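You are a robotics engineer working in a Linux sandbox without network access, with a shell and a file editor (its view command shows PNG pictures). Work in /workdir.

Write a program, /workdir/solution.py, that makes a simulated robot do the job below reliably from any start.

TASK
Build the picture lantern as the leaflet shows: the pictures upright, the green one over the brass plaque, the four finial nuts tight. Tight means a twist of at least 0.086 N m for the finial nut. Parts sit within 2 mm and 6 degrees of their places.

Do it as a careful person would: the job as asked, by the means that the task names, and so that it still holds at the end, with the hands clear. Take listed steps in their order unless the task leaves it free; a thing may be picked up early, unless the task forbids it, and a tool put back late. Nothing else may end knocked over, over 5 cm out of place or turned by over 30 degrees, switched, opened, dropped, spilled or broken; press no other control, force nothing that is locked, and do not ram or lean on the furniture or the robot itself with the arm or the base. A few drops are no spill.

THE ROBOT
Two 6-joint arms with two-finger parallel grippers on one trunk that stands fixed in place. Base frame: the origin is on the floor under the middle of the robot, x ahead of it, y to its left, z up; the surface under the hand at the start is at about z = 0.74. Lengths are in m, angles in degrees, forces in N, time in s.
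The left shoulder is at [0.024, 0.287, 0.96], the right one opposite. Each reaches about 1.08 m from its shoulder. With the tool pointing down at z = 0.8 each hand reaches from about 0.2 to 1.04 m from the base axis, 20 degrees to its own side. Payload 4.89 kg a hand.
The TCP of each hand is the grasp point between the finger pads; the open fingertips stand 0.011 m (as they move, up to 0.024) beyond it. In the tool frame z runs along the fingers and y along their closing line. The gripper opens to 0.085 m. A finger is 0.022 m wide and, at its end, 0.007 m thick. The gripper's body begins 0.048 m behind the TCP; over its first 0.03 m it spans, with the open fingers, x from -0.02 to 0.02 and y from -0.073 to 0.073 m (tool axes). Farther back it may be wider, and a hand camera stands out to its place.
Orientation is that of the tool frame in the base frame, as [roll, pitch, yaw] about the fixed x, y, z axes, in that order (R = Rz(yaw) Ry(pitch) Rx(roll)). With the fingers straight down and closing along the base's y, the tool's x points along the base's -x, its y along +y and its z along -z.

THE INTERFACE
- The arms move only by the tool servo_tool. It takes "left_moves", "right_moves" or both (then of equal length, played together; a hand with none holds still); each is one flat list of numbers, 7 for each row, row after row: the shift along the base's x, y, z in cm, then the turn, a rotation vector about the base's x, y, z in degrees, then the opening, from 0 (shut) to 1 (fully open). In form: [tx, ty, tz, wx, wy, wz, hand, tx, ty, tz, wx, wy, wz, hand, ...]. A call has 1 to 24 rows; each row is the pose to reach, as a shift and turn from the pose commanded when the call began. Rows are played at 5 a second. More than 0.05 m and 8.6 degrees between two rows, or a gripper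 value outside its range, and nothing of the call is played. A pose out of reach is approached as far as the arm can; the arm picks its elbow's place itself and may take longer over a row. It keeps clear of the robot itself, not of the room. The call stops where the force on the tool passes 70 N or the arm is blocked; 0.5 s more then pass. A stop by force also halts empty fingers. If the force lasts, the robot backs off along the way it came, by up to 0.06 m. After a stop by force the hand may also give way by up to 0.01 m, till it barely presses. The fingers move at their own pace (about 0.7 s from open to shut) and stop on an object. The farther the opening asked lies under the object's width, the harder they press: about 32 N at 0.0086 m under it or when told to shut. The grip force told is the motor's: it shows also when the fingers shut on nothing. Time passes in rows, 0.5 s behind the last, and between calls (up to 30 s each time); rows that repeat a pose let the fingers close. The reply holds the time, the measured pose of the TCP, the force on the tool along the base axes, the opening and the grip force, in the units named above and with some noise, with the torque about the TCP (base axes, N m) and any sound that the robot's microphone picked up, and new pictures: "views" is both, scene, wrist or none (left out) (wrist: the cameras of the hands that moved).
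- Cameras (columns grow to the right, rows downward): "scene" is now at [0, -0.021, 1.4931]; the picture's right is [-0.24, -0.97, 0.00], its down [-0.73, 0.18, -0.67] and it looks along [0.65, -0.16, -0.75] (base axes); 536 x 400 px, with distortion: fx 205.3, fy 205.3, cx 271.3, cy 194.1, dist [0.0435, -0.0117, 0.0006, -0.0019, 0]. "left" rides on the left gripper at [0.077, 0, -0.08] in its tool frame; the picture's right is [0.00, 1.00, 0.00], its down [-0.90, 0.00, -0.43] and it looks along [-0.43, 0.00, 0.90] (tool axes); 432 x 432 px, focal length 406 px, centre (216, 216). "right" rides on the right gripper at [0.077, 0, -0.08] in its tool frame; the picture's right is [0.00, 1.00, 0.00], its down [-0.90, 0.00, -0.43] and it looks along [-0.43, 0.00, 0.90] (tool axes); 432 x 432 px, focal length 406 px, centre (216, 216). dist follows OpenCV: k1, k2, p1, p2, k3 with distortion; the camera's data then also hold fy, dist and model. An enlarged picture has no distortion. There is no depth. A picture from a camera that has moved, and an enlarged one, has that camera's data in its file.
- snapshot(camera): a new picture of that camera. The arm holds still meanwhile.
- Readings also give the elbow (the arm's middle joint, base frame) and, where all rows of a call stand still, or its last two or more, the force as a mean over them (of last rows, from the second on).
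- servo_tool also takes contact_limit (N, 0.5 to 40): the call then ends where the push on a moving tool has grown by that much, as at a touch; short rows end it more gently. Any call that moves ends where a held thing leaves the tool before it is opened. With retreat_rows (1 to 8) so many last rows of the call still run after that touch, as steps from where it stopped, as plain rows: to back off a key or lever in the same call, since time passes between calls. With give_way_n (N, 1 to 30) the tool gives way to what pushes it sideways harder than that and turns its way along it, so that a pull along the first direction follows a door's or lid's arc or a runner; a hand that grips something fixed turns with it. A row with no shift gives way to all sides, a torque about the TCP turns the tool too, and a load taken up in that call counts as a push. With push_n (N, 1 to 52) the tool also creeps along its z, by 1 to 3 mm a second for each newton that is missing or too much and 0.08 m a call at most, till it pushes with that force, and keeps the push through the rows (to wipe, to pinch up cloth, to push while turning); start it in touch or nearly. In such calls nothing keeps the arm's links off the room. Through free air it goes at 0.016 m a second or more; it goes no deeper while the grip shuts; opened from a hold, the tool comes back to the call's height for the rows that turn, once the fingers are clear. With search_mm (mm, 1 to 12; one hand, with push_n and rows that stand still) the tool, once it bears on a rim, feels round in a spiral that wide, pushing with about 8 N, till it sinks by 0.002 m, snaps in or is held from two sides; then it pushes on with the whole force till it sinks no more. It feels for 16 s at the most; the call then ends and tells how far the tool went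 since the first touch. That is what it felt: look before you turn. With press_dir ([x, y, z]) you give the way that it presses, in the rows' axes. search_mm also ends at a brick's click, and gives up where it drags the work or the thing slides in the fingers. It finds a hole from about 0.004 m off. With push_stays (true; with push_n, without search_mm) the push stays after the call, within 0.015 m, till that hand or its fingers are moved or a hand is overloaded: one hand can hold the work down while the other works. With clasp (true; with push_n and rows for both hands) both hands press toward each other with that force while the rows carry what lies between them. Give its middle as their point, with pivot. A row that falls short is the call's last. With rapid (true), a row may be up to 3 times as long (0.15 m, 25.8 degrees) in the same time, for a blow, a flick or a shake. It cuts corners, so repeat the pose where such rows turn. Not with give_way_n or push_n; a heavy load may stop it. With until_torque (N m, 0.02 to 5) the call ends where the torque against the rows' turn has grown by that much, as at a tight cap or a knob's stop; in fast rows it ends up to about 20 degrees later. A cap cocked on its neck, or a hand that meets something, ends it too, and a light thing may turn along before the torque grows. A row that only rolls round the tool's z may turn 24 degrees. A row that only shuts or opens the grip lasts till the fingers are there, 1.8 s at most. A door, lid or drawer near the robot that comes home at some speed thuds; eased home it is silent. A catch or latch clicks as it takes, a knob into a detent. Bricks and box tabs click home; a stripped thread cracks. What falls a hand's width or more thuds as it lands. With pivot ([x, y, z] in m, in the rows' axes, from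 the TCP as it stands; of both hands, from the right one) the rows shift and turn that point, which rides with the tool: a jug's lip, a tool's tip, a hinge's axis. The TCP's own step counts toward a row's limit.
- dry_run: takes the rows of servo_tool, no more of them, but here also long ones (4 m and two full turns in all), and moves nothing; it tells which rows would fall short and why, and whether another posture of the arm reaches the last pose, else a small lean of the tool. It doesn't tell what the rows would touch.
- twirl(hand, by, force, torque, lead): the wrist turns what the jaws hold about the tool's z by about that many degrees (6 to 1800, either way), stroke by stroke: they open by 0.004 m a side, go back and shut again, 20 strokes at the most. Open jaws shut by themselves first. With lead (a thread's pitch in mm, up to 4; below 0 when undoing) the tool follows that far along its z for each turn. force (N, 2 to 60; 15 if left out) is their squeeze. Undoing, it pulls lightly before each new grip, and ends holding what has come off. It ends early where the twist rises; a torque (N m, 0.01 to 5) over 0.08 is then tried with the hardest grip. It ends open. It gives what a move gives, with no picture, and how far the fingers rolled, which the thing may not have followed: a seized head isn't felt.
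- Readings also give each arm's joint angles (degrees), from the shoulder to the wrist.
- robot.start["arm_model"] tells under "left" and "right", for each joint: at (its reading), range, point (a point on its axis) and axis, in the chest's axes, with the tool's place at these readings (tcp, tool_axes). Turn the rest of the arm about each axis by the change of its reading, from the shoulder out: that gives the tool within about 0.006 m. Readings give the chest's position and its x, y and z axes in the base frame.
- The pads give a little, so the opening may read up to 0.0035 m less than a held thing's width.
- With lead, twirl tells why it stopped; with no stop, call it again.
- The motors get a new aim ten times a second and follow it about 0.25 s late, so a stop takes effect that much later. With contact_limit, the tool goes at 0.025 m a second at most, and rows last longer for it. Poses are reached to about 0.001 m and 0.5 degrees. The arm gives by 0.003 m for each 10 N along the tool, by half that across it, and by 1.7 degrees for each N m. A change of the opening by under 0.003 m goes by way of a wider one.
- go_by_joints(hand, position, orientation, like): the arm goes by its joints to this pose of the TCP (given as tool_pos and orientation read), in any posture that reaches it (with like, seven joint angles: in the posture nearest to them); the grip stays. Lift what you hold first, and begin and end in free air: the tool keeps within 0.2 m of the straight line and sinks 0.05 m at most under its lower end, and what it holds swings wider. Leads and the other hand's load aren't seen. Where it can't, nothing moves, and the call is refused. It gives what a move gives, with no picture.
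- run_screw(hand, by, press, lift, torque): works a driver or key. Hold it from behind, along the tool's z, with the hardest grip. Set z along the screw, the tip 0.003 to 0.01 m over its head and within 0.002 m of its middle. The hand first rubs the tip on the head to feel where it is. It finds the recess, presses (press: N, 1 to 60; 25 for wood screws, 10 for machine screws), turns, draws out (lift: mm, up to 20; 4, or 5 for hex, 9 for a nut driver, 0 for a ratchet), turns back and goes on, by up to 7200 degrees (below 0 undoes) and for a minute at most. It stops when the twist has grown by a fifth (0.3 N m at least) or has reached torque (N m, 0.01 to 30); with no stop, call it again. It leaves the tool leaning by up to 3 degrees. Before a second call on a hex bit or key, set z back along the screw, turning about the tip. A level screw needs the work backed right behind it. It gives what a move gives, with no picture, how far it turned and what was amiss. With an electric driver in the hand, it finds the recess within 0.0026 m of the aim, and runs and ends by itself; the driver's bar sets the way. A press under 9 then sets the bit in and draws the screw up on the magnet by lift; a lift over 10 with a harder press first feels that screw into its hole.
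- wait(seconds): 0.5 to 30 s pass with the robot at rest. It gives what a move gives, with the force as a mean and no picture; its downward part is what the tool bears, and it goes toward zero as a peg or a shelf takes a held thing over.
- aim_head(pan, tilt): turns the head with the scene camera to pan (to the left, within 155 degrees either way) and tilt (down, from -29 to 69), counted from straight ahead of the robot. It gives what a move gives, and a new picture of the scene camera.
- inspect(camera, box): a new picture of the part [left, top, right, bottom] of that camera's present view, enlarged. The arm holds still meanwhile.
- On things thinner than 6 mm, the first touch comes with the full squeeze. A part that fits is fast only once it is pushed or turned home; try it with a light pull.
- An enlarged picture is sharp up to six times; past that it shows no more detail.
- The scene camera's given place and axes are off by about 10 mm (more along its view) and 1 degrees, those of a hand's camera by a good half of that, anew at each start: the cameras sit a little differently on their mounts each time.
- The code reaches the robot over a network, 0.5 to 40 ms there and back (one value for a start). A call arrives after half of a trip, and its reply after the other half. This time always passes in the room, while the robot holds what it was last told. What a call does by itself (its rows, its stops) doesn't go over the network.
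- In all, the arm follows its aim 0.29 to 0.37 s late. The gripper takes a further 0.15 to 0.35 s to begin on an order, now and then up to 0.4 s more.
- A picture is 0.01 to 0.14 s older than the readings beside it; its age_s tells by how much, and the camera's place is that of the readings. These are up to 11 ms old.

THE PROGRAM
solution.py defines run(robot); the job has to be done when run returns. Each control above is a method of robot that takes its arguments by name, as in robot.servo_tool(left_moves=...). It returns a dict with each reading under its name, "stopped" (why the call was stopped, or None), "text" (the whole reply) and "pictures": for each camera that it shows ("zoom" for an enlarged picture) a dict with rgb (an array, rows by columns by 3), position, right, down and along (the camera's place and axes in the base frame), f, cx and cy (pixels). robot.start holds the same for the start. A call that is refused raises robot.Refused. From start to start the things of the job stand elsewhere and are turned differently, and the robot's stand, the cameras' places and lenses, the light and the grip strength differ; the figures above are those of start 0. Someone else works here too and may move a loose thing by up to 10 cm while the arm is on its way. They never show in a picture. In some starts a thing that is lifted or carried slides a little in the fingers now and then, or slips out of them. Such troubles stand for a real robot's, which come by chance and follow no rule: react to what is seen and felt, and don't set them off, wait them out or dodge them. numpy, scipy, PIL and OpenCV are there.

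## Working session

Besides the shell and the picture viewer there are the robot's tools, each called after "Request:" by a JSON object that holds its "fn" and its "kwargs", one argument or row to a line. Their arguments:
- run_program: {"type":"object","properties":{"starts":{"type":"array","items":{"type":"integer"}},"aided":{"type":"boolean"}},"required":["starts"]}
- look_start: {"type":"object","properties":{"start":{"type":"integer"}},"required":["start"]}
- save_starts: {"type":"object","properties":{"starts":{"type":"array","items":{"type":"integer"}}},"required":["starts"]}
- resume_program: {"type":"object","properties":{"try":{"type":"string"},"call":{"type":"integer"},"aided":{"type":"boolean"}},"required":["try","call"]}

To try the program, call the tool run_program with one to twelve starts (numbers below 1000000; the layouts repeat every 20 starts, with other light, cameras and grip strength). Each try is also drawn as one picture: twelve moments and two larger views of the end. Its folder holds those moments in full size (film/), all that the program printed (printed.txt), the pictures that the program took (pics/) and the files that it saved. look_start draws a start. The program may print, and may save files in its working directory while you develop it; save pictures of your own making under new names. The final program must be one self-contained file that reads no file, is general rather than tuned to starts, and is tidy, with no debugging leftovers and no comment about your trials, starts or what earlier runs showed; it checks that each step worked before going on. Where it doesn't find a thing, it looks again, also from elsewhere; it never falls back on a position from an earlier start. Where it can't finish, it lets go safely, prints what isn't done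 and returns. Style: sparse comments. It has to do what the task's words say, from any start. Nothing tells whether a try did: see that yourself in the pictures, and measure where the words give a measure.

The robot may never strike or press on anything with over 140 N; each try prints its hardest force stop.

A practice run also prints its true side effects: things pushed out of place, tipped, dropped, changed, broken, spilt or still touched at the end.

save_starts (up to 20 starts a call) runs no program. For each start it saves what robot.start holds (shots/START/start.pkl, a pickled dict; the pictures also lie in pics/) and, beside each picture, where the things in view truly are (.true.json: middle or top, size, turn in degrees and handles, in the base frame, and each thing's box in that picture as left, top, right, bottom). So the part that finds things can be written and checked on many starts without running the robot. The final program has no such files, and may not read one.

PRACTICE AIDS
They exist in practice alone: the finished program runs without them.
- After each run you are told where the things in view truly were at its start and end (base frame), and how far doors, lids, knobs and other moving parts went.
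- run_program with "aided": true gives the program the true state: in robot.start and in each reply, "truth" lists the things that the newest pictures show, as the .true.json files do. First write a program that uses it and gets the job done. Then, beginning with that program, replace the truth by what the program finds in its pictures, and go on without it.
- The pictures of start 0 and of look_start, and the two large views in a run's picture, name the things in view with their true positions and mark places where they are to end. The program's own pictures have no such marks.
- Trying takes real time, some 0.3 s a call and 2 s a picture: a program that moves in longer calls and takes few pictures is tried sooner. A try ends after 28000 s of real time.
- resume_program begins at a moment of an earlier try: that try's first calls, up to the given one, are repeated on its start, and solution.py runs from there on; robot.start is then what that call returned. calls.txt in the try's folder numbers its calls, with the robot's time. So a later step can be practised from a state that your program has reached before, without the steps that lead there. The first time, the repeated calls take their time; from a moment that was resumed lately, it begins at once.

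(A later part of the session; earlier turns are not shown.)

```bash
cd /workdir && cat dev/p2_view.py
```

```text
# ---------------------------------------------------------------- pictures and edge fitting

class View:
    """One picture; mount is the correction to the place that its camera reports."""

    def __init__(self, picture, mount=None):
        self.rgb = np.asarray(picture['rgb'])  #dbg
        self.smooth = cv2.GaussianBlur(np.asarray(picture['rgb'], np.float32), (0, 0), 0.7)
        self.size = np.array(self.smooth.shape[1::-1])
        self.f = picture['f']
        self.centre = np.array([picture['cx'], picture['cy']]) - 0.5
        axes = np.column_stack([picture['right'], picture['down'], picture['along']])
        self.reported = pose(picture['position'], Rotation.from_matrix(axes).as_matrix())
        self.mount = np.eye(4) if mount is None else mount
        self.blind = None
        self.arm = self.tool = self.fingers = None

    @property
    def camera(self):
        return self.reported @ self.mount

    def project(self, points):
        local = apply(inv(self.camera), points)
        return self.centre + self.f * local[..., :2] / np.maximum(local[..., 2:], 1e-3)

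    def at_height(self, pixels, z):
        flat = (np.asarray(pixels, float) - self.centre) / self.f
        ray = np.concatenate([flat, np.ones_like(flat[..., :1])], -1) @ self.camera[:3, :3].T
        eye = self.camera[:3, 3]
        return eye + ray * (z - eye[2]) / np.minimum(ray[..., 2:], -1e-3)

    def shows(self, pixels, margin=3):
        inside = np.all((pixels >= margin) & (pixels <= self.size - 1 - margin), -1)
        if self.blind is not None:
            column, row = np.clip(pixels, 0, self.size - 1).astype(int).T
            inside &= self.blind[row, column].T == 0
        return inside

    def sample(self, pixels, image=None):
        image = self.smooth if image is None else image
        flat = np.asarray(pixels, np.float32).reshape(-1, 2)
        padded = np.resize(flat, (len(flat) // 256 + 1, 256, 2))
        values = cv2.remap(image, padded, None, cv2.INTER_LINEAR, borderMode=cv2.BORDER_REPLICATE)
        return values.reshape((-1,) + image.shape[2:])[:len(flat)].reshape(np.shape(pixels)[:-1] + image.shape[2:])

    def footprint(self, shape, T, grow=0):
        """A mask of the pixels that the shape covers."""
        mask = np.zeros(self.smooth.shape[:2], np.uint8)
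        for _, corners in shape.solids:
            pixels = np.clip(self.project(apply(T, corners)), -8000, 8000)
            cv2.fillConvexPoly(mask, cv2.convexHull(np.round(pixels).astype(np.int32)), 1)
        kernel = np.ones((2 * abs(grow) + 1,) * 2, np.uint8)
        return cv2.dilate(mask, kernel) if grow >= 0 else cv2.erode(mask, kernel)

    def motion(self, points, frame):
        """How the points' pixels move with a small shift and turn in that frame: points x 2 x 6."""
        x, y, z = apply(inv(self.camera), points).T
        slope = np.array([[z, 0 * z, -x], [0 * z, z, -y]]).transpose(2, 0, 1) * (self.f / z ** 2)[:, None, None]
        slope = slope @ self.camera[:3, :3].T @ frame[:3, :3]
        return np.concatenate([slope, np.cross(apply(inv(frame), points)[:, None], slope)], 2)


@lru_cache(maxsize=10)
def edge_maps(view):
    """Edge strength (0 to 255) across each of eight directions, for three degrees of tolerance."""
    dx, dy = (cv2.Sobel(view.smooth, cv2.CV_32F, a, 1 - a, ksize=1) for a in (1, 0))
    xx, xy, yy = (np.sum(a * b, 2) for a, b in ((dx, dx), (dx, dy), (dy, dy)))
    strength = 255 * np.minimum(np.sqrt(xx + yy) / (view.smooth.mean(2) + 60) / 0.2, 1)
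    direction = np.arctan2(2 * xy, xx - yy) / 2
    sharp = [(strength * np.cos(direction - k * np.pi / 8) ** 6).astype(np.uint8) for k in range(8)]
    maps = []
    for radius in (4, 2, 0):
        disc = cv2.getStructuringElement(cv2.MORPH_ELLIPSE, (2 * radius + 1,) * 2)
        layers = [cv2.GaussianBlur(cv2.dilate(layer, disc), (0, 0), 0.5 + radius / 2) for layer in sharp]
        maps.append(np.pad(layers, ((0, 0), (1, 1), (1, 1)), constant_values=38))
    return maps


def hidden(points, eye, shape, grow):
    """Which points the shape's solids, grown by that much, hide from the eye; all in the shape's frame."""
    covered = np.zeros(len(points), bool)
    for planes, _ in shape.solids:
        start = points @ planes[:, :3].T - planes[:, 3] - grow
        rate = planes[:, :3] @ eye - planes[:, 3] - grow - start
        cross = -start / np.where(np.abs(rate) < 1e-12, 1e-12, rate)
        covered |= np.max(np.where(rate < 0, cross, 0), 1) < np.min(np.where(rate >= 0, cross, 1), 1)
    return covered


def in_sight(view, points, others, grow=0.7 * MM):
    seen = view.shows(view.project(points))
    for other, place in others:
        back = inv(place)
        seen[seen] = ~hidden(apply(back, points[seen]), apply(back, view.camera[:3, 3]), other, grow)
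    return seen


def visible_edges(view, shape, T, others=(), spacing=4.0):
    """Points on the edges that the view shows, their pixels and the edges' normals there."""
    eye = apply(inv(T), view.camera[:3, 3])
    a, b, n1, n2, crease = np.split(shape.edges, [3, 6, 9, 12], 1)
    toward = unit(eye - (a + b) / 2)
    c1, c2 = np.sum(n1 * toward, 1), np.sum(n2 * toward, 1)
    keep = (c1 * c2 < 0) | ((crease[:, 0] > 0) & (np.minimum(c1, c2) > 0.12))
    a, b = a[keep], b[keep]
    lengths = np.minimum(np.linalg.norm(view.project(apply(T, b)) - view.project(apply(T, a)), axis=1), 600)
    ends = np.cumsum(lengths)
    marks = np.arange(spacing / 2, lengths.sum() - 1e-6, spacing)
    index = np.searchsorted(ends, marks)
    along = (b - a)[index]
    local = b[index] - along * ((ends[index] - marks) / lengths[index])[:, None]
    points = apply(T, local)
    pixels = view.project(points)
    tangents = unit(view.project(apply(T, local + 1e-4 * unit(along))) - pixels)
    seen = ~hidden(local, eye, shape, -0.15 * MM) & in_sight(view, points, others)
    return points[seen], pixels[seen], (tangents @ QUARTER_TURN)[seen]


def find_edges(view, pixels, normals, reach):
    """Offsets to the likeliest edge along each normal, with weights (0 where there is none)."""
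    steps = np.arange(-reach - 2, reach + 3)
    tangents = normals @ QUARTER_TURN
    line = pixels[:, None] + steps[None, :, None] * normals[:, None]
    profile = sum(view.sample(line + side * tangents[:, None]) for side in (-1.5, 0, 1.5)) / 3
    change = np.linalg.norm(profile[:, 2:] - profile[:, :-2], axis=2)
    left, middle, right, steps = change[:, :-2], change[:, 1:-1], change[:, 2:], steps[2:-2]
    strength = middle / (profile[:, 2:-2].mean(2) + 60)
    peaks = (middle >= left) & (middle > right) & (strength > 0.035)
    merit = np.where(peaks, np.minimum(strength, 0.35) * np.exp(-0.5 * (steps / (0.7 * reach)) ** 2), 0)
    pick = np.arange(len(pixels)), np.argmax(merit, 1)
    left, middle, right = left[pick], middle[pick], right[pick]
    offset = steps[pick[1]] + 0.5 * (right - left) / np.maximum(2 * middle - left - right, 1e-6)
    found = merit[pick] > 0
    return np.where(found, offset, 0), np.where(found, np.minimum(strength[pick] / 0.15, 1), 0)


Fit = namedtuple('Fit', 'T score count')


def freedom(x=0.0, y=0.0, z=0.0, about_x=0.0, about_y=0.0, about_z=0.0):
    """How far a pose may be off, given in mm and degrees."""
    return np.maximum(np.r_[np.multiply([x, y, z], MM), np.radians([about_x, about_y, about_z])], 1e-6)


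def refine(views, shape, T, free, others=(), frame=None, reaches=(3, 2, 2), start=None, calibrate=False):
    """The pose near T whose edges lie on the pictured ones; with calibrate, the views' mount is fitted too."""
    frame = T if frame is None else frame
    x = np.zeros(6) if start is None else start.copy()
    mount = freedom(*[20] * 3, *[2] * 3) if calibrate else freedom() / 100
    drift = np.repeat([1e-3] + [1e-3 if calibrate else 0.12 for _ in views[1:]], 2) * MM
    stiffness = 1 / np.r_[free, mount, drift] ** 2
    score, offset = 0.0, []
    for reach in reaches:
        moved = frame @ twist(x)
        rows = []
        for k, view in enumerate(views):
            points, pixels, normals = visible_edges(view, shape, moved @ inv(frame) @ T, others)
            if len(points):
                own = -np.einsum('pi,pij->pj', normals, view.motion(points, view.camera))
                rows.append(np.c_[np.einsum('pi,pij->pj', normals, view.motion(points, moved)), own,
                                  np.kron(np.eye(len(views))[k], own[:, :2]), np.transpose(find_edges(view, pixels, normals, reach))])
        if not rows:
            return Fit(T, 0.0, 0)
        rows = np.vstack(rows)
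        J, offset, trust = rows[:, :-2], rows[:, -2], rows[:, -1]
        step = np.zeros(len(stiffness))
        for _ in range(6):
            weight = trust / (1 + ((offset - J @ step) / (0.25 * reach)) ** 2)
            pull = J.T @ (weight * offset) - stiffness * np.r_[x, np.zeros(len(step) - 6)]
            step = np.linalg.solve(J.T @ (J * weight[:, None]) + np.diag(stiffness), pull)
        x = untwist(twist(x) @ twist(step[:6]))
        if calibrate:
            for view in views:
                view.mount = view.mount @ twist(step[6:12])
        score = np.mean(trust * np.exp(-0.5 * ((offset - J @ step) / 0.8) ** 2))
    return Fit(frame @ twist(x) @ inv(frame) @ T, score, len(offset))


def search(views, shape, T, free, others=(), frame=None, tries=4):
    """Like refine, but first tries poses all over the range that free allows."""
    frame = T if frame is None else frame
    random = np.random.default_rng(0)
    samples = []
    for view in views:
        points, pixels, normals = visible_edges(view, shape, T, others)
        every = slice(None, None, len(points) * len(views) // 260 + 1)
        layer = np.round(np.arctan2(normals[:, 1], normals[:, 0]) * 8 / np.pi).astype(int) % 8
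        if len(points):
            samples.append((view, pixels[every], view.motion(points[every], frame), layer[every]))
    if not samples:
        return Fit(T, 0.0, 0)

    def merit(xs, level):
        total = 0
        for view, pixels, slopes, layer in samples:
            at = (xs @ slopes.reshape(-1, 6).T).reshape(len(xs), -1, 2) + pixels + 1.5
            at = np.clip(at, 0, view.size + 1).astype(np.int32)
            total = total + edge_maps(view)[level][layer, at[..., 1], at[..., 0]].sum(1, dtype=int)
        return total

    slopes = np.concatenate([sample[2] for sample in samples]).reshape(-1, 6)
    metric = np.linalg.cholesky(2 * slopes.T @ slopes / len(slopes) + np.diag(1 / free ** 2))
    xs = random.uniform(-1, 1, (5000, 6)) * free
    for level, scatter, keep in ((0, 4, 60), (0, 2.5, 50), (1, 1.5, 40), (1, 1, 30), (2, 0.6, 20), (2, 0, tries)):
        xs = xs[np.argsort(-merit(xs, level))[:1200]]
        spots, best = xs @ metric, []
        while len(xs) and len(best) < keep:
            best.append(xs[0])
            apart = np.linalg.norm(spots - spots[0], axis=1) > max(scatter, 1.5)
            xs, spots = xs[apart], spots[apart]
        best = np.array(best)
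        jitter = scatter * 0.6 * random.normal(size=(len(best) * 40, 6)) @ np.linalg.inv(metric)
        xs = np.vstack([best, np.clip(np.repeat(best, 40, 0) + jitter, -1.1 * free, 1.1 * free)])
    return max((refine(views, shape, T, free, others, frame, start=x) for x in best), key=lambda fit: fit.score)
```

```bash
cd /workdir && cat dev/p3_find.py
```

```text
# ---------------------------------------------------------------- finding things by colour and outline

def colours(view):
    """Masks of the things' colours, judged against the blue of the table."""
    bluish = view.smooth[view.smooth[..., 2] > 1.12 * view.smooth[..., 0] + 2]
    table = np.median(bluish, 0) if len(bluish) > 2000 else np.array([90.0, 107.0, 125.0])
    red, green, blue = np.log(view.smooth / table + 0.04).transpose(2, 0, 1)
    warm, lush = red - blue - 0.38, green - (red + blue) / 2
    return {
        'brown': (warm > 0) & (lush < -0.02) & (green < 0.3),
        'white': (np.abs(warm - 0.06) < 0.16) & (np.abs(lush) < 0.04) & (green > -0.15),
        'cream': (warm > 0.05) & (lush > 0.008) & (lush < 0.02 + 0.25 * warm) & (warm < 0.7) | (green < -1.2) & (lush > -0.03),
        'brass': (warm > 0.42) & (lush > 0.13 * warm) & (lush < 0.45 * warm),
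        'yellow': (warm > 0.2) & (lush > 0.33 * warm) & (lush < 0.56 * warm),
        'green': (warm > -0.15) & (lush > 0.07) & (lush > 0.56 * warm),
        'orange': (warm > 0.4) & (lush < 0.19 * warm) & ((lush > -0.03) | (warm > 0.65)),
        'blue': (warm < -0.13) & ((lush + 0.13 * warm > -0.027) | (warm < -0.54)),
        'any': (warm > -0.16) | (lush + 0.13 * warm > -0.027) | (warm < -0.54),
    }


class Thing:
    def __init__(self, kind, colour, T):
        self.kind, self.colour, self.T = kind, colour, T
        self.shape = SHAPES[kind]

    def __str__(self):
        return f'{self.colour} {self.kind}' if self.kind == 'panel' else self.kind


class Survey:
    """Views of the table in which things are found one by one; what is found is then left out of them."""

    def __init__(self, views, table, known=()):
        self.views, self.table = views, table
        self.colours = [colours(view) for view in views]
        for view in views:
            view.blind = view.footprint(view.fingers, view.tool, 6)
        self.open = [1 - view.blind for view in views]
        self.taken = []
        for shape, T in known:
            self.take(shape, T)

    def take(self, shape, T):
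        self.taken.append((shape, T))
        for view, mask in zip(self.views, self.open):
            mask &= 1 - view.footprint(shape, T, 2)

    def keep_to_table(self):
        """Leaves out of the views what lies beyond the blue table top; gives the outline of that."""
        grid = np.stack(np.meshgrid(np.arange(0.1, 1.3, 0.01), np.arange(-1, 1, 0.01), [self.table], indexing='ij'), -1)[:, :, 0]
        hits, seen = self.votes(grid, 'any')
        _, labels = cv2.connectedComponents(cv2.morphologyEx(np.uint8(2 * hits < seen), cv2.MORPH_OPEN, np.ones((3, 3))))
        top = labels == np.argmax(np.bincount(labels.ravel())[1:]) + 1
        outline = cv2.convexHull(np.float32(grid[top][:, :2]))[:, 0]
        slab = Shape().solid(outline / MM, -1, 0)
        for view, mask in zip(self.views, self.open):
            pixels = np.stack(np.meshgrid(*[np.arange(0, size, 4) for size in view.size]), -1)
            inside = slab.distance(view.at_height(pixels, self.table).reshape(-1, 3) - self.table * UP) < 0.005
            mask &= cv2.resize(np.uint8(inside).reshape(pixels.shape[:2]), mask.shape[::-1], interpolation=cv2.INTER_NEAREST)
        return outline

    def votes(self, points, colour):
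        """In how many views each point has that colour, and in how many it is seen."""
        hits, seen = np.zeros((2,) + points.shape[:-1])
        for view, masks, mask in zip(self.views, self.colours, self.open):
            column, row = np.moveaxis(np.clip(view.project(points) + 1.5, 0, view.size + 1).astype(np.int32), -1, 0)
            verdict = np.pad(mask * (1 + masks[colour]), 1)[row, column]
            hits, seen = hits + (verdict == 2), seen + (verdict > 0)
        return hits, seen

    def guesses(self, inner, outer, colour, count, swing=np.pi):
        """Places on the table at which the inner points have the colour and the outer ones have not."""
        random = np.random.default_rng(0)
        inner, outer = inner + self.table * UP, outer + self.table * UP
        points = np.vstack([inner, outer])
        radius = np.linalg.norm(inner[:, :2], axis=1).max()

        def placed(xs, local):
            flat = (local[..., 0] + 1j * local[..., 1]) * np.exp(1j * xs[..., 2]) + xs[..., 0] + 1j * xs[..., 1]
            return np.stack([flat.real, flat.imag, local[..., 2] + 0 * flat.real], -1)

        def merit(xs):
            hits, seen = self.votes(placed(xs[:, None], points), colour)
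            inside, outside = (np.s_[:, :len(inner)], np.s_[:, len(inner):])
            return ((2 * hits - seen)[inside].sum(1) / (seen[inside].sum(1) + 60)
                    - hits[outside].sum(1) / (seen[outside].sum(1) + 30) + 1) / 2

        seeds = []
        for view, masks, mask in zip(self.views, self.colours, self.open):
            patches, labels = cv2.connectedComponents(cv2.morphologyEx(mask * masks[colour], cv2.MORPH_OPEN, np.ones((2, 2))))
            pixels = np.argwhere(labels)
            weights = np.bincount(labels.ravel())[labels[labels > 0]] ** -0.5
            if len(pixels):
                pixels = random.choice(pixels[:, ::-1], min(500, 2 * len(pixels)), p=weights / weights.sum())
                local = random.choice(inner, len(pixels))
                xs = np.c_[np.zeros((len(pixels), 2)), random.uniform(-swing, swing, len(pixels))]
                xs[:, :2] = (view.at_height(pixels, local[:, 2:]) - placed(xs, local))[:, :2]
                seeds.append(xs)
        if not seeds:
            return []
        xs = np.vstack(seeds)
        for scatter in (0.3, 0.2, 0.1, 0.05, 0.03, 0):
            merits, best = merit(xs), []
            while merits.max() > 0.3 and len(best) < (3 * count + 10 if scatter else count):
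                best.append(xs[np.argmax(merits)])
                merits[np.linalg.norm(xs[:, :2] - best[-1][:2], axis=1) < max(0.3 * radius, 0.014 * (scatter <= 0.1))] = 0
            if not best:
                return []
            xs = np.vstack([best, np.repeat(best, 30, 0) + random.normal(size=(30 * len(best), 3)) * scatter * np.array([radius, radius, 0.6 * swing])])
        return [standing((x, y, self.table), np.degrees(yaw)) for x, y, yaw in best]

    def confirm(self, shape, T, colour, free):
        """The edge fit near T in the views that show the place best, scored by edges and colour together."""
        points = apply(T, shape.filling[:200])
        shares = np.array([in_sight(view, points, self.taken).mean() for view in self.views])
        views = [self.views[k] for k in np.argsort(-shares)[:3] if shares[k] > 0.7 * shares.max()]
        fit = search(views, shape, T, free, self.taken, standing(points.mean(0), yaw_of(T)), tries=2)
        return Fit(fit.T, fit.score * np.sqrt(self.share(shape, fit.T, colour)) * min(1, fit.count / 12), fit.count)

    def share(self, shape, T, colour):
        hits, seen = self.votes(apply(T, shape.filling[:200]), colour)
        return hits.sum() / (seen.sum() + 40)

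    def accept(self, kind, colour, fits, count, least=0.38):
        shape, found = SHAPES[kind], []
        for fit in sorted(fits, key=lambda fit: -fit.score):
            points = apply(fit.T, shape.filling[:200])
            vacant = all(np.mean(other.distance(apply(inv(T), points)) < 0) < 0.35 for other, T in self.taken)
            if fit.score > least and vacant and len(found) < count:
                found.append(Thing(kind, colour, fit.T))
                found[-1].score = fit.score  #dbg
                self.take(shape, fit.T)
        return found

    def find(self, kind, colour, count=1, slack=5, rest=np.eye(4)):
        shape = SHAPES[kind]
        if not count:
            return []
        guesses = self.guesses(apply(rest, shape.filling[:80]), ring_round(shape, rest), colour, count + 2)
        fits = [self.confirm(shape, T @ rest, colour, freedom(slack, slack, 0.5, 0, 0, 8)) for T in guesses]
        return self.accept(kind, colour, fits, count)

    def find_leaflet(self):
        """Goes by the sheet's foot, which faces the robot."""
        shape, along = SHAPES['leaflet'], np.linspace(-0.205, 0.205, 40)
        inner = np.vstack([np.c_[np.full(40, 0.58 * z - 0.15), along, np.full(40, z)] for z in (0.006, 0.025)])
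        outer = np.vstack([np.c_[np.full(40, -0.158), along, np.zeros(40)], inner[[0, 39, 40, 79] * 3] * (1, 1.08, 1)])
        guesses = [T for T in self.guesses(inner, outer, 'white', 6, swing=0.4) if T[0, 3] > 0.6]
        fits = [self.confirm(shape, T, 'white', freedom(12, 40, 0, 0, 0, 3)) for T in guesses[:3]]
        return self.accept('leaflet', 'white', fits, 1, least=0.2)

    def find_holder(self, holder):
        """The rack or the board with the parts that stand in it."""
        shape = SHAPES[holder]
        kind, places, height, tints = HOLDERS[holder]
        best = 0, []
        for T in self.guesses(shape.filling[:80], ring_round(shape), 'any', 3):
            fit = self.confirm(shape, T, 'any', freedom(6, 6, 0.5, 0, 0, 3))
            slots = [fit.T @ shift(0, place * MM, height * MM) for place in places]
            filled = sum(max(self.share(SHAPES[kind], slot, tint) for tint in tints) for slot in slots)
            best = max(best, (fit.score + 0.25 * filled, fit, slots), key=lambda entry: entry[0])
        if best[0] < 0.4:
            return []
        _, fit, slots = best
        found = [Thing(holder, 'grey', fit.T)]
        found[0].score = fit.score  #dbg
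        free = freedom(4, 8, 0.5, 2, 0, 3)
        for slot in slots:
            tint = max(tints, key=lambda tint: self.share(SHAPES[kind], slot, tint))
            found += self.accept(kind, tint, [self.confirm(SHAPES[kind], slot, tint, free)], 1)
        self.take(shape, fit.T)
        return found


HOLDERS = {'rack': ('panel', RACK_SLOTS, RACK_FLOOR, ('blue', 'orange', 'yellow', 'green')),
           'board': ('post', BOARD_PEGS, BOARD_TOP, ('brown',))}


def ring_round(shape, rest=np.eye(4)):
    around = circle(1, sides=64)
    outline = apply(rest, shape.corners)[:, :2]
    ring = outline[np.argmax(around @ outline.T, 1)] + 0.008 * around
    along = np.cumsum(np.linalg.norm(ring - np.roll(ring, 1, 0), axis=1))
    x, y = (np.interp(np.arange(40) / 40 * along[-1], along, column, period=along[-1]) for column in ring.T)
    return np.c_[x, y, np.full(40, 0.002)]
```

```bash
cd /workdir && cat dev/p4_arm.py
```

```text
# ---------------------------------------------------------------- one arm

CAMERA = pose((0.077, 0, -0.08), Rotation.from_euler('xyz', [-25.5, 0, 90], degrees=True).as_matrix())
FOCAL_LENGTH, PICTURE = 406, 432
DOWN = turn('y', 180)
FULL_OPENING = 0.085
METRES_PER_DEGREE = 0.005
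ARM_LENGTH, WRIST_ASIDE, WRIST_AHEAD, WRIST_LENGTH = 0.816, 0.131, 0.1, 0.242
ELBOW_ROOM, SIDE_ROOM, WRIST_RANGE = 0.17, 0.63, 125


class Trouble(Exception):
    pass


def pointing(position, yaw, lean=0.0):
    """A tool pose with the fingers down, leaning ahead by lean; at yaw 0 the camera is on the robot's side."""
    return standing(position, yaw) @ turn('y', -lean) @ DOWN


def looking(point, distance, yaw, lean=0.0):
    return pointing(point, yaw, lean) @ pose(-CAMERA[:3, 3] - distance * CAMERA[:3, 2])


def heading(tool):
    return np.degrees(np.arctan2(-tool[0, 1], tool[1, 1]))


def between(A, B, fractions):
    """Tool poses on the way from A to B; the wrist never turns by way of the back."""
    yaw_a, yaw_b = heading(A), heading(B)
    lean_a, lean_b = (pose(rotation=(turn('z', -yaw) @ T)[:3, :3]) for yaw, T in ((yaw_a, A), (yaw_b, B)))
    swing = untwist(inv(lean_a) @ lean_b)
    return [standing(A[:3, 3] + f * (B - A)[:3, 3], yaw_a + f * (yaw_b - yaw_a)) @ lean_a @ twist(f * swing) for f in fractions]


def path(A, B, step=0.04, ease=True):
    """Rows from A to B; easing out lets the arm arrive without a left-over error."""
    distance, angle = gap(A, B)
    length = max(distance, (angle + abs(heading(B) - heading(A)) - abs(wrap(heading(B) - heading(A)))) * METRES_PER_DEGREE * 1.1,
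                 abs(heading(B) - heading(A)) * METRES_PER_DEGREE, 1e-6)
    tail = [left for left in (0.024, 0.009, 0.003, 0.001) if ease and left < min(0.7 * length, step)]
    main = length - (tail[0] if tail else 0)
    marks = np.r_[np.linspace(0, main, int(np.ceil(main / step)) + 1)[1:], length - np.array(tail[1:] + [0] * bool(tail))]
    return between(A, B, marks / length)


class Arm:
    def __init__(self, robot, name):
        self.robot, self.name = robot, name
        self.side = 1 if name == 'left' else -1
        self.shoulder = np.add(robot.start['chest position'], robot.start['arm_model'][name]['point'][0])
        self.other, self.side_room = None, SIDE_ROOM
        self.mount = np.eye(4)
        self.read(robot.start)
        self.aim, self.stopped = self.tool, None
        self.opening = min(self.width, FULL_OPENING)

    def read(self, reply):
        def reading(key):
            return np.array(reply[f'{self.name}_{key}'], float)

        self.tool = pose(reading('tool_pos'), Rotation.from_euler('xyz', reading('orientation'), degrees=True).as_matrix())
        self.width = float(reading('grip_width'))
        self.force = reading('mean force' if f'{self.name}_mean force' in reply else 'force')
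        self.torque = reading('ft_torque')
        self.joints = reading('joint angles').tolist()

    def call(self, control, **arguments):
        reply = getattr(self.robot, control)(**arguments)
        self.read(reply)
        self.other.read(reply)
        self.stopped = reply['stopped']

    def rows(self, poses):
        shifts = [100 * (T - self.aim)[:3, 3] for T in poses]
        turns = [Rotation.from_matrix((T @ inv(self.aim))[:3, :3]).as_rotvec(degrees=True) for T in poses]
        return {f'{self.name}_moves': np.c_[shifts, turns, np.full(len(poses), self.opening / FULL_OPENING)].ravel().tolist()}

    def play(self, poses, **options):
        """Moves through the poses; False if the arm was stopped or fell short."""
        while poses:
            count = 1
            while count < min(24, len(poses)) and gap(self.aim, poses[count])[1] < 120:
                count += 1
            batch, poses = poses[:count], poses[count:]
            self.call('servo_tool', **self.rows(batch), **options)
            distance, angle = gap(batch[-1], self.tool)
            if self.stopped or distance > 0.004 or angle > 3:
                self.aim = self.tool
                return False
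            self.aim = batch[-1]
        return True

    def go(self, *targets, step=0.04, **options):
        corners = [self.aim, *targets]
        rows = [T for a, b in zip(corners, corners[1:]) for T in path(a, b, step, ease=b is targets[-1])]
        return self.play(rows + rows[-1:], **options)

    def posture(self, tool):
        """The joints from the elbow to the camera at that tool pose, and how much reach is left."""
        wrist = apply(tool, (0, 0, -WRIST_LENGTH)) - self.shoulder
        pan = np.arctan2(wrist[1], wrist[0]) + self.side * np.arcsin(WRIST_ASIDE / max(np.hypot(*wrist[:2]), WRIST_ASIDE))
        plane = np.array([[np.cos(pan), np.sin(pan), 0], UP])
        ahead = WRIST_AHEAD * unit(plane @ tool[:3, 2]) @ QUARTER_TURN
        end = plane @ wrist - ahead
        elbow = (end + np.sqrt(max(ARM_LENGTH ** 2 - end @ end, 0)) * unit(end) @ QUARTER_TURN) / 2
        joints = self.shoulder + np.array([elbow @ plane, end @ plane, wrist - ahead @ plane, wrist])
        return np.vstack([joints, tool[:3, 3], (tool @ CAMERA)[:3, 3]]), ARM_LENGTH - np.linalg.norm(end)

    def spare_reach(self, tool):
        joints, spare = self.posture(tool)
        return spare if np.max(self.side * joints[:, 1]) < self.side_room and abs(heading(tool)) < WRIST_RANGE else -1

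    def outline(self, tool):
        joints = self.posture(tool)[0]
        return np.linspace(joints[:-1], joints[1:], 6).reshape(-1, 3)

    def crowds(self, tool, others=None):
        """Whether the arm at that pose comes too near the other one, as it stands or at those poses."""
        theirs = np.vstack([self.other.outline(T) for T in others or [self.other.aim]])
        return cdist(self.outline(tool), theirs).min() < ELBOW_ROOM

    def anchor(self, target):
        """A short move that leaves no doubt about the commanded pose."""
        angles = Rotation.from_matrix(target[:3, :3]).as_euler('xyz', degrees=True)
        self.call('go_by_joints', hand=self.name, position=target[:3, 3].tolist(), orientation=angles.tolist(), like=self.joints)
        self.aim = target

    def grip(self, opening):
        self.opening = float(np.clip(opening, 0, FULL_OPENING))
        self.play([self.aim] * 3)

    def view(self, picture):
        view = View(picture, self.mount)
        view.tool = pose(self.tool[:3, 3], view.reported[:3, :3] @ CAMERA[:3, :3].T)
        view.reported = view.tool @ CAMERA
        view.fingers, view.arm = finger_shape(self.width / MM), self
        return view

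    def look(self, points=None):
        """A picture, enlarged round the points if any are given."""
        if points is None:
            return self.view(self.robot.snapshot(camera=self.name)['pictures'][self.name])
        local = apply(inv(self.tool @ CAMERA @ self.mount), points)
        pixels = np.clip(FOCAL_LENGTH * local[:, :2] / local[:, 2:] + PICTURE / 2, 0, PICTURE)
        side = int(np.clip(np.ptp(pixels, axis=0).max() + 8, PICTURE / 6, PICTURE))
        left, top = np.clip((pixels.min(0) + pixels.max(0) - side) / 2, 0, PICTURE - side).astype(int).tolist()
        return self.view(self.robot.inspect(camera=self.name, box=[left, top, left + side, top + side])['pictures']['zoom'])
```

```bash
cd /workdir && sed -n 1,330p dev/p5_job.py
```

```text
# ---------------------------------------------------------------- the job

# Width between the fingers, TCP above the part's foot and height at which it meets the lantern (mm);
# the turn after which it looks the same (degrees, 0 if round); how exactly it has to be aimed (mm).
Kind = namedtuple('Kind', 'width grip entry period aim')
KINDS = {
    'light': Kind(37.8, 29, DECK, 0, 0.4),
    'tube': Kind(46, 56, WELL_FLOOR + 17.2, 0, 0.5),
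    'post': Kind(17.9, 84, ROD_TOP, 90, 0.35),
    'panel': Kind(PANEL_THICKNESS, 87, EAVES, 180, 0.2),
    'roof': Kind(18, 41, ROD_TOP, 90, 0.35),
    'nut': Kind(17.8, 27, ROD_TOP, 0, 0.35),
}

# The leaflet's steps, in the frame of the base, whose plaque faces -y.
STEPS = [
    [Thing('light', 'white', shift(z=WELL_FLOOR * MM))],
    [Thing('tube', 'cream', shift(z=DECK * MM))],
    [Thing('post', 'brown', shift(*rod * MM, POCKET_FLOOR * MM)) for rod in RODS],
    *[[Thing('panel', colour, turn('z', side) @ shift(0, -40 * MM, DECK * MM))]
      for colour, side in (('blue', -90), ('orange', 180), ('yellow', 90), ('green', 0))],
    [Thing('roof', 'brown', shift(z=EAVES * MM))],
    [Thing('nut', 'brass', shift(*rod * MM, ROOF_TOP * MM)) for rod in RODS],
]
PLAQUE = np.array([[x, -58, z] for x in np.linspace(-18, 18, 13) for z in (11, 14, 17)]) * MM
TABLE = 0.74
NUT_TORQUE, THREAD_PITCH = 0.13, 0.8

# Camera places over an arm's own side of the table (x, y, lean), and views of the base (heading, lean, distance).
PARKED = (0.36, 0.48, -20)
TOURS = [((0.41, 0.40, -14), (0.41, 0.13, -14), (0.66, 0.15, -20), (0.68, 0.42, -20)),
         (PARKED, (0.36, 0.20, -20), (0.56, 0.06, 0), (0.60, 0.30, 0), (0.64, 0.48, -10))]
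CALIBRATION_VIEWS = ((0, 0, 0.34), (-45, 20, 0.42), (-85, 0, 0.28), (-40, -20, 0.24), (40, -20, 0.24), (95, 0, 0.28), (50, 20, 0.42))
DETOURS = sorted(product(range(-90, 91, 15), range(-20, 31, 10), (0, 0.04, 0.08)),
                 key=lambda detour: np.linalg.norm(np.divide(detour, (15, 8, 0.03))))

# A seat is given in the base's frame; a plan without a goal only sets the part down there.
Plan = namedtuple('Plan', 'cost arm part goal hold seat')


class Lost(Exception):
    """A thing is not where it was thought to be."""


def around(shape, T, margin):
    corners = apply(T, shape.corners)
    return np.vstack([corners + step * margin for step in np.vstack([np.eye(3), -np.eye(3)])])


def hand_of(arm, body=False):
    return [(finger_shape(arm.width / MM), arm.tool)] + [(HAND_BODY, arm.tool)] * body


def clearance(tool, opening, points):
    local = apply(inv(tool), points)
    local = local[np.hypot(local[:, 0], local[:, 1]) < 0.13]
    return min(shape.distance(local).min() for shape in (finger_shape(opening), HAND_BODY)) if len(local) else 0.05


class Job:
    def __init__(self, robot):
        self.robot = robot
        self.arms = left, right = Arm(robot, 'left'), Arm(robot, 'right')
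        left.other, right.other = right, left
        self.table = TABLE
        self.base = None
        self.things = []
        self.built = []

    def wanted(self):
        return [goal for step in STEPS for goal in step if goal not in self.built]

    def lantern(self):
        """The base and what is built on it, as one shape."""
        shape = Shape().add(SHAPES['base'], np.eye(4))
        for goal in self.built:
            shape.add(goal.shape, goal.T)
        return shape

    def surroundings(self, skip=None):
        return [(thing.shape, thing.T) for thing in self.things if thing is not skip]

    def obstacles(self, skip=None):
        solids = self.surroundings(skip) + [(SHAPES['base'], self.base)] + [(goal.shape, self.base @ goal.T) for goal in self.built]
        return np.vstack([apply(T, shape.frame) for shape, T in solids])

    # ------------------------------------------------------------ getting about

    def cruising_height(self):
        return self.table + (0.162 if any(goal.kind == 'roof' for goal in self.built) else 0.137)

    def clear_of_leaflet(self, tools):
        sheets = [apply(thing.T, thing.shape.frame) for thing in self.things if thing.kind == 'leaflet']
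        return all(clearance(tool, 60, points) > 0.02 for points in sheets for tool in tools)

    def route(self, start, target, hang):
        """Up, across and down, so that what hangs below the TCP passes over everything."""
        if np.linalg.norm((start - target)[:2, 3]) < 0.004 and gap(start, target)[1] < 3:
            return [target]
        for z in self.cruising_height() + hang + np.array([0, 0.05, 0.1, 0.15]):
            ends = [shift(z=max(z - T[2, 3], 0)) @ T for T in (start, target)]
            if self.clear_of_leaflet([shift(z=-down) @ T for T in between(*ends, np.linspace(0.1, 0.9, 9)) for down in (0, hang - 0.024)]):
                break
        return [end for end, T in zip(ends, (start, target)) if z > T[2, 3] + 0.002] + [target]

    def travel(self, arm, target, hang=0.024, **options):
        """Takes the hand to the target; an empty other hand gets out of its way."""
        other = arm.other
        for _ in range(3):
            corners = self.route(arm.aim, target, hang)
            sweep = [T for a, b in zip([arm.aim] + corners, corners) for T in between(a, b, np.linspace(0.2, 1, 5))]
            parked = self.overlook(other, *PARKED)
            if other.opening and gap(other.aim, parked)[0] > 0.02 and any(map(arm.crowds, sweep)):
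                log('   make way', other.name)
                other.go(*self.route(other.aim, parked, 0.1))
            if arm.go(*corners, **options):
                return True
            log('!! travel', arm.name, arm.stopped, fmt(inv(target) @ arm.tool), 'to', fmt(target), 'call', self.robot.n)
            if arm.stopped:
                break
        return False

    def overlook(self, arm, x, y, lean):
        tool = pointing((0, 0, 0), 0, lean)
        return pose((x, arm.side * y, self.table + 0.5) - (tool @ CAMERA)[:3, 3]) @ tool

    def station(self, arm, place=PARKED):
        """Brings the camera to a place high over the table."""
        arm.opening = FULL_OPENING
        self.travel(arm, self.overlook(arm, *place), 0.15)

    def face(self, arm, point, distance, yaw, lean, busy=None):
        """Points the camera from as near to that direction as reach, room and the other arm's busy poses allow."""
        for more_yaw, more_lean, farther in DETOURS:
            place = looking(point, distance + farther, yaw + more_yaw, lean + more_lean)
            if (place[2, 3] > self.cruising_height() + 0.02 and arm.spare_reach(place) > 0.012
                    and not arm.crowds(place, busy) and self.clear_of_leaflet([place])):
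                if more_yaw or more_lean or farther: log('   face', arm.name, yaw, lean, '+', more_yaw, more_lean, farther)  #dbg
                if gap(arm.aim, place)[0] > 0.02:
                    self.travel(arm, place)
                return
        log('!! no viewpoint')
        self.station(arm)

    def watch(self, arm, work):
        """Brings the idle hand's camera to the lantern's side, clear of the other hand's work at that pose."""
        arm.opening = FULL_OPENING
        self.face(arm, apply(self.base, (0, 0, 0.1)), 0.47, -arm.side * 62, 30, [work, shift(z=0.12) @ work])

    def settle(self, arm, target, tip, tolerance, across=None):
        """The arm moves in steps of a millimetre, so the approach is repeated until the tip arrives well."""
        goal = apply(target, tip)
        arm.anchor(target)
        misses = []  #dbg
        for _ in range(14):
            miss = goal - apply(arm.tool, tip)
            off = np.linalg.norm(miss[:2])
            misses.append(round(float(off * 1000), 2))  #dbg
            if (off if across is None else max(abs(miss @ across), off / 3)) < tolerance:
                break
            place = pose(arm.tool[:3, 3] + miss, target[:3, :3])
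            arm.play([pose(np.full(3, k * MM)) @ place for k in (1, 2, 1, 0, 0)], give_way_n=8)
        log('   settle', misses, 'miss', miss * 1000, 'angle', round(gap(target, arm.tool)[1], 2))

    def lower(self, arm, z, step):
        """Lets the hand down to that height; False at a touch."""
        if z > arm.aim[2, 3] - 0.0005:
            return True
        return arm.play(path(arm.aim, shift(z=z - arm.aim[2, 3]) @ arm.aim, step, ease=False), contact_limit=6, give_way_n=2)

    def rise(self, arm, height):
        arm.play(path(arm.aim, shift(z=height) @ arm.aim, 0.006, ease=False), give_way_n=3)

    def withdraw(self):
        for arm in sorted(self.arms, key=lambda arm: arm.side * arm.tool[1, 3]):
            self.station(arm)

    # ------------------------------------------------------------ finding out where things are

    def tour(self, stops):
        views = []
        self.withdraw()
        for arm in self.arms:
            for stop in stops:
                self.station(arm, stop)
                views.append(arm.look())
                keep('survey', views[-1])
            self.station(arm)
        return views

    def find_lantern(self, survey, depth=0.5):
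        """Depth is how far (mm) the views may be wrong about heights."""
        shape = self.lantern()
        guesses = survey.guesses(SHAPES['base'].filling[:80], ring_round(shape), 'any' if self.built else 'brown', 4)
        turns = (0, 90, 180, 270) if len(self.built) > 2 else (0,)
        fits = [survey.confirm(shape, T @ turn('z', k), 'any', freedom(8, 8, depth, 0, 0, 8)) for T in guesses for k in turns]
        if self.base is not None:
            fits.append(survey.confirm(shape, self.base, 'any', freedom(3, 3, depth, 0, 0, 2)))
        fit = max(fits, key=lambda fit: fit.score, default=Fit(None, 0, 0))
        log('find lantern', [round(float(f.score), 2) for f in fits])
        if fit.score < 0.4:
            return False
        yaw = yaw_of(fit.T) if self.base is None else yaw_of(self.base) + wrap(yaw_of(fit.T) - yaw_of(self.base), 90)
        self.base = standing((*fit.T[:2, 3], self.table), yaw)
        survey.take(shape, self.base)
        return True

    def face_plaque(self, views):
        """Turns the base's frame so that the side with most brass is on -y; an unseen side counts as 0.3 brass."""
        sides = [self.base @ turn('z', k) for k in (0, 90, 180, 270)]
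        hits, seen = np.zeros((2, 4))
        for view in views:
            masks = colours(view)
            brass = (masks['brass'] | masks['yellow']).astype(np.float32)
            for k, side in enumerate(sides):
                points = apply(side, PLAQUE)
                points = points[in_sight(view, points, self.surroundings() + [(view.fingers, view.tool)])]
                if len(points) and unit(points.mean(0) - view.camera[:3, 3]) @ side[:3, 1] > 0.12:
                    hits[k], seen[k] = hits[k] + view.sample(view.project(points), brass).sum(), seen[k] + len(points)
        shares = (hits + 3) / (seen + 10)
        log('plaque', shares, seen)
        self.base = sides[np.argmax(shares)]
        return np.sort(shares)[:1:-1]

    def find_plaque(self, views):
        for arm in self.arms * 2:
            best, second = self.face_plaque(views)
            if best > max(0.45, 1.5 * second):
                return
            self.face(arm, apply(self.base, PLAQUE.mean(0)), 0.3, np.clip(wrap(yaw_of(self.base) + 90), -120, 120), 10)
            views = views + [arm.look(around(SHAPES['base'], self.base, 0.004))]
            keep('plaque', views[-1])
            self.station(arm)
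        best, second = self.face_plaque(views)
        if best < 2 * second + 0.05:
            raise Trouble('the plaque was not found')

    def calibrate(self, arm):
        """Finds how the hand's camera sits on its mount, from views of the base; gives those views."""
        shape = SHAPES['base']
        marks = np.array([[*rod, z] for rod in RODS for z in (DECK, ROD_TOP)]) * MM
        views, sightings = [], []
        for yaw, lean, distance in CALIBRATION_VIEWS:
            self.face(arm, apply(self.base, (0, 0, 0.055)), distance, -arm.side * yaw, lean)
            view = arm.look(around(shape, self.base, 0.02))
            view.blind = view.footprint(view.fingers, view.tool, 4)
            fit = search([view], shape, self.base, freedom(18, 18, 14, 1, 1, 3))
            keep('calib', view, items=[('base', fit.T)])
            log('calib', arm.name, yaw, round(fit.score, 2), fit.count)
            if fit.score > 0.5:
                views.append(view)
                sightings.append(view.project(apply(fit.T, marks)))
        self.station(arm)
        if len(views) < 5:
            raise Lost('the base')

        def misses(x):
            for view in views:
                view.mount = arm.mount @ twist(x[:6])
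            seen = [view.project(apply(self.base @ twist(x[6:]), marks)) - pixels for view, pixels in zip(views, sightings)]
            return np.r_[np.ravel(seen), x[9:11] * 2000]

        x = least_squares(misses, np.zeros(12), loss='soft_l1', x_scale=0.01).x
        misses(x)
        fit = refine(views, shape, self.base @ twist(x[6:]), freedom(5, 5, 5, 0.1, 0.1, 2), reaches=(3, 2, 2, 2), calibrate=True)
        log('mount', arm.name, fmt(views[0].mount), 'base', fmt(fit.T), round(fit.score, 2))
        if fit.score < 0.55:
            raise Lost('the base')
        arm.mount, self.table = views[0].mount, fit.T[2, 3]
        self.base = standing(fit.T[:3, 3], yaw_of(fit.T))
        return views

    def calibrate_both(self):
        close, bases = zip(*[(self.calibrate(arm), self.base) for arm in self.arms])
        if gap(*bases)[0] > 0.003:
            raise Lost('the base')
        self.base = standing(np.mean(bases, 0)[:3, 3], yaw_of(self.base))
        self.table = self.base[2, 3]
        for arm, views in zip(self.arms, close):
            refine(views, SHAPES['base'], self.base, freedom(0, 0, 0, 0, 0, 0.1), calibrate=True)
            arm.mount = views[0].mount
        return sum(close, [])

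    def get_ready(self):
        for stops in TOURS * 2:
            views = self.tour(stops)
            self.things = Survey(views, self.table).find_leaflet()
            surveys = (Survey([view for view in views if view.arm is arm], self.table, self.surroundings()) for arm in self.arms)
            if any(self.find_lantern(survey, 14) for survey in surveys):
                with suppress(Lost):
                    close = self.calibrate_both()
                    self.take_stock(views)
                    return self.find_plaque(close)
        raise Trouble('the base was not found')

    def take_stock(self, views):
        for view in views:
            view.mount = view.arm.mount
        survey = Survey(views, self.table)
        wanted = [goal.kind for goal in self.wanted()]
        things = survey.find_leaflet()
        edges = survey.keep_to_table()[:, 1]
        for arm in self.arms:
            arm.side_room = max(arm.side_room, np.max(arm.side * edges) + 0.08)
        if not self.find_lantern(survey):
            survey.take(self.lantern(), self.base)
        things += survey.find('roof', 'brown', wanted.count('roof'))
        things += survey.find_holder('rack') + survey.find_holder('board')
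        for kind, colour in (('tube', 'cream'), ('light', 'white'), ('post', 'brown'), ('nut', 'brass')):
            things += survey.find(kind, colour, wanted.count(kind) - sum(thing.kind == kind for thing in things))
        self.things = things
        report_stock(self)  #dbg

    def look_for(self, goal):
        """Looks round, from more places if need be, until a part for that goal is known."""
        views = []
        for stops in TOURS:
            views += self.tour(stops)
            self.take_stock(views)
            if any(str(thing) == str(goal) for thing in self.things):
                return
        raise Trouble(f'no {goal} was found')

    # ------------------------------------------------------------ choosing how to carry a part

    def room(self, tool, opening, obstacles):
        lowest = apply(tool, np.vstack([finger_shape(opening).corners, HAND_BODY.corners]))[:, 2].min()
        return min(clearance(tool, opening, obstacles), 6 * (lowest - self.table))
```

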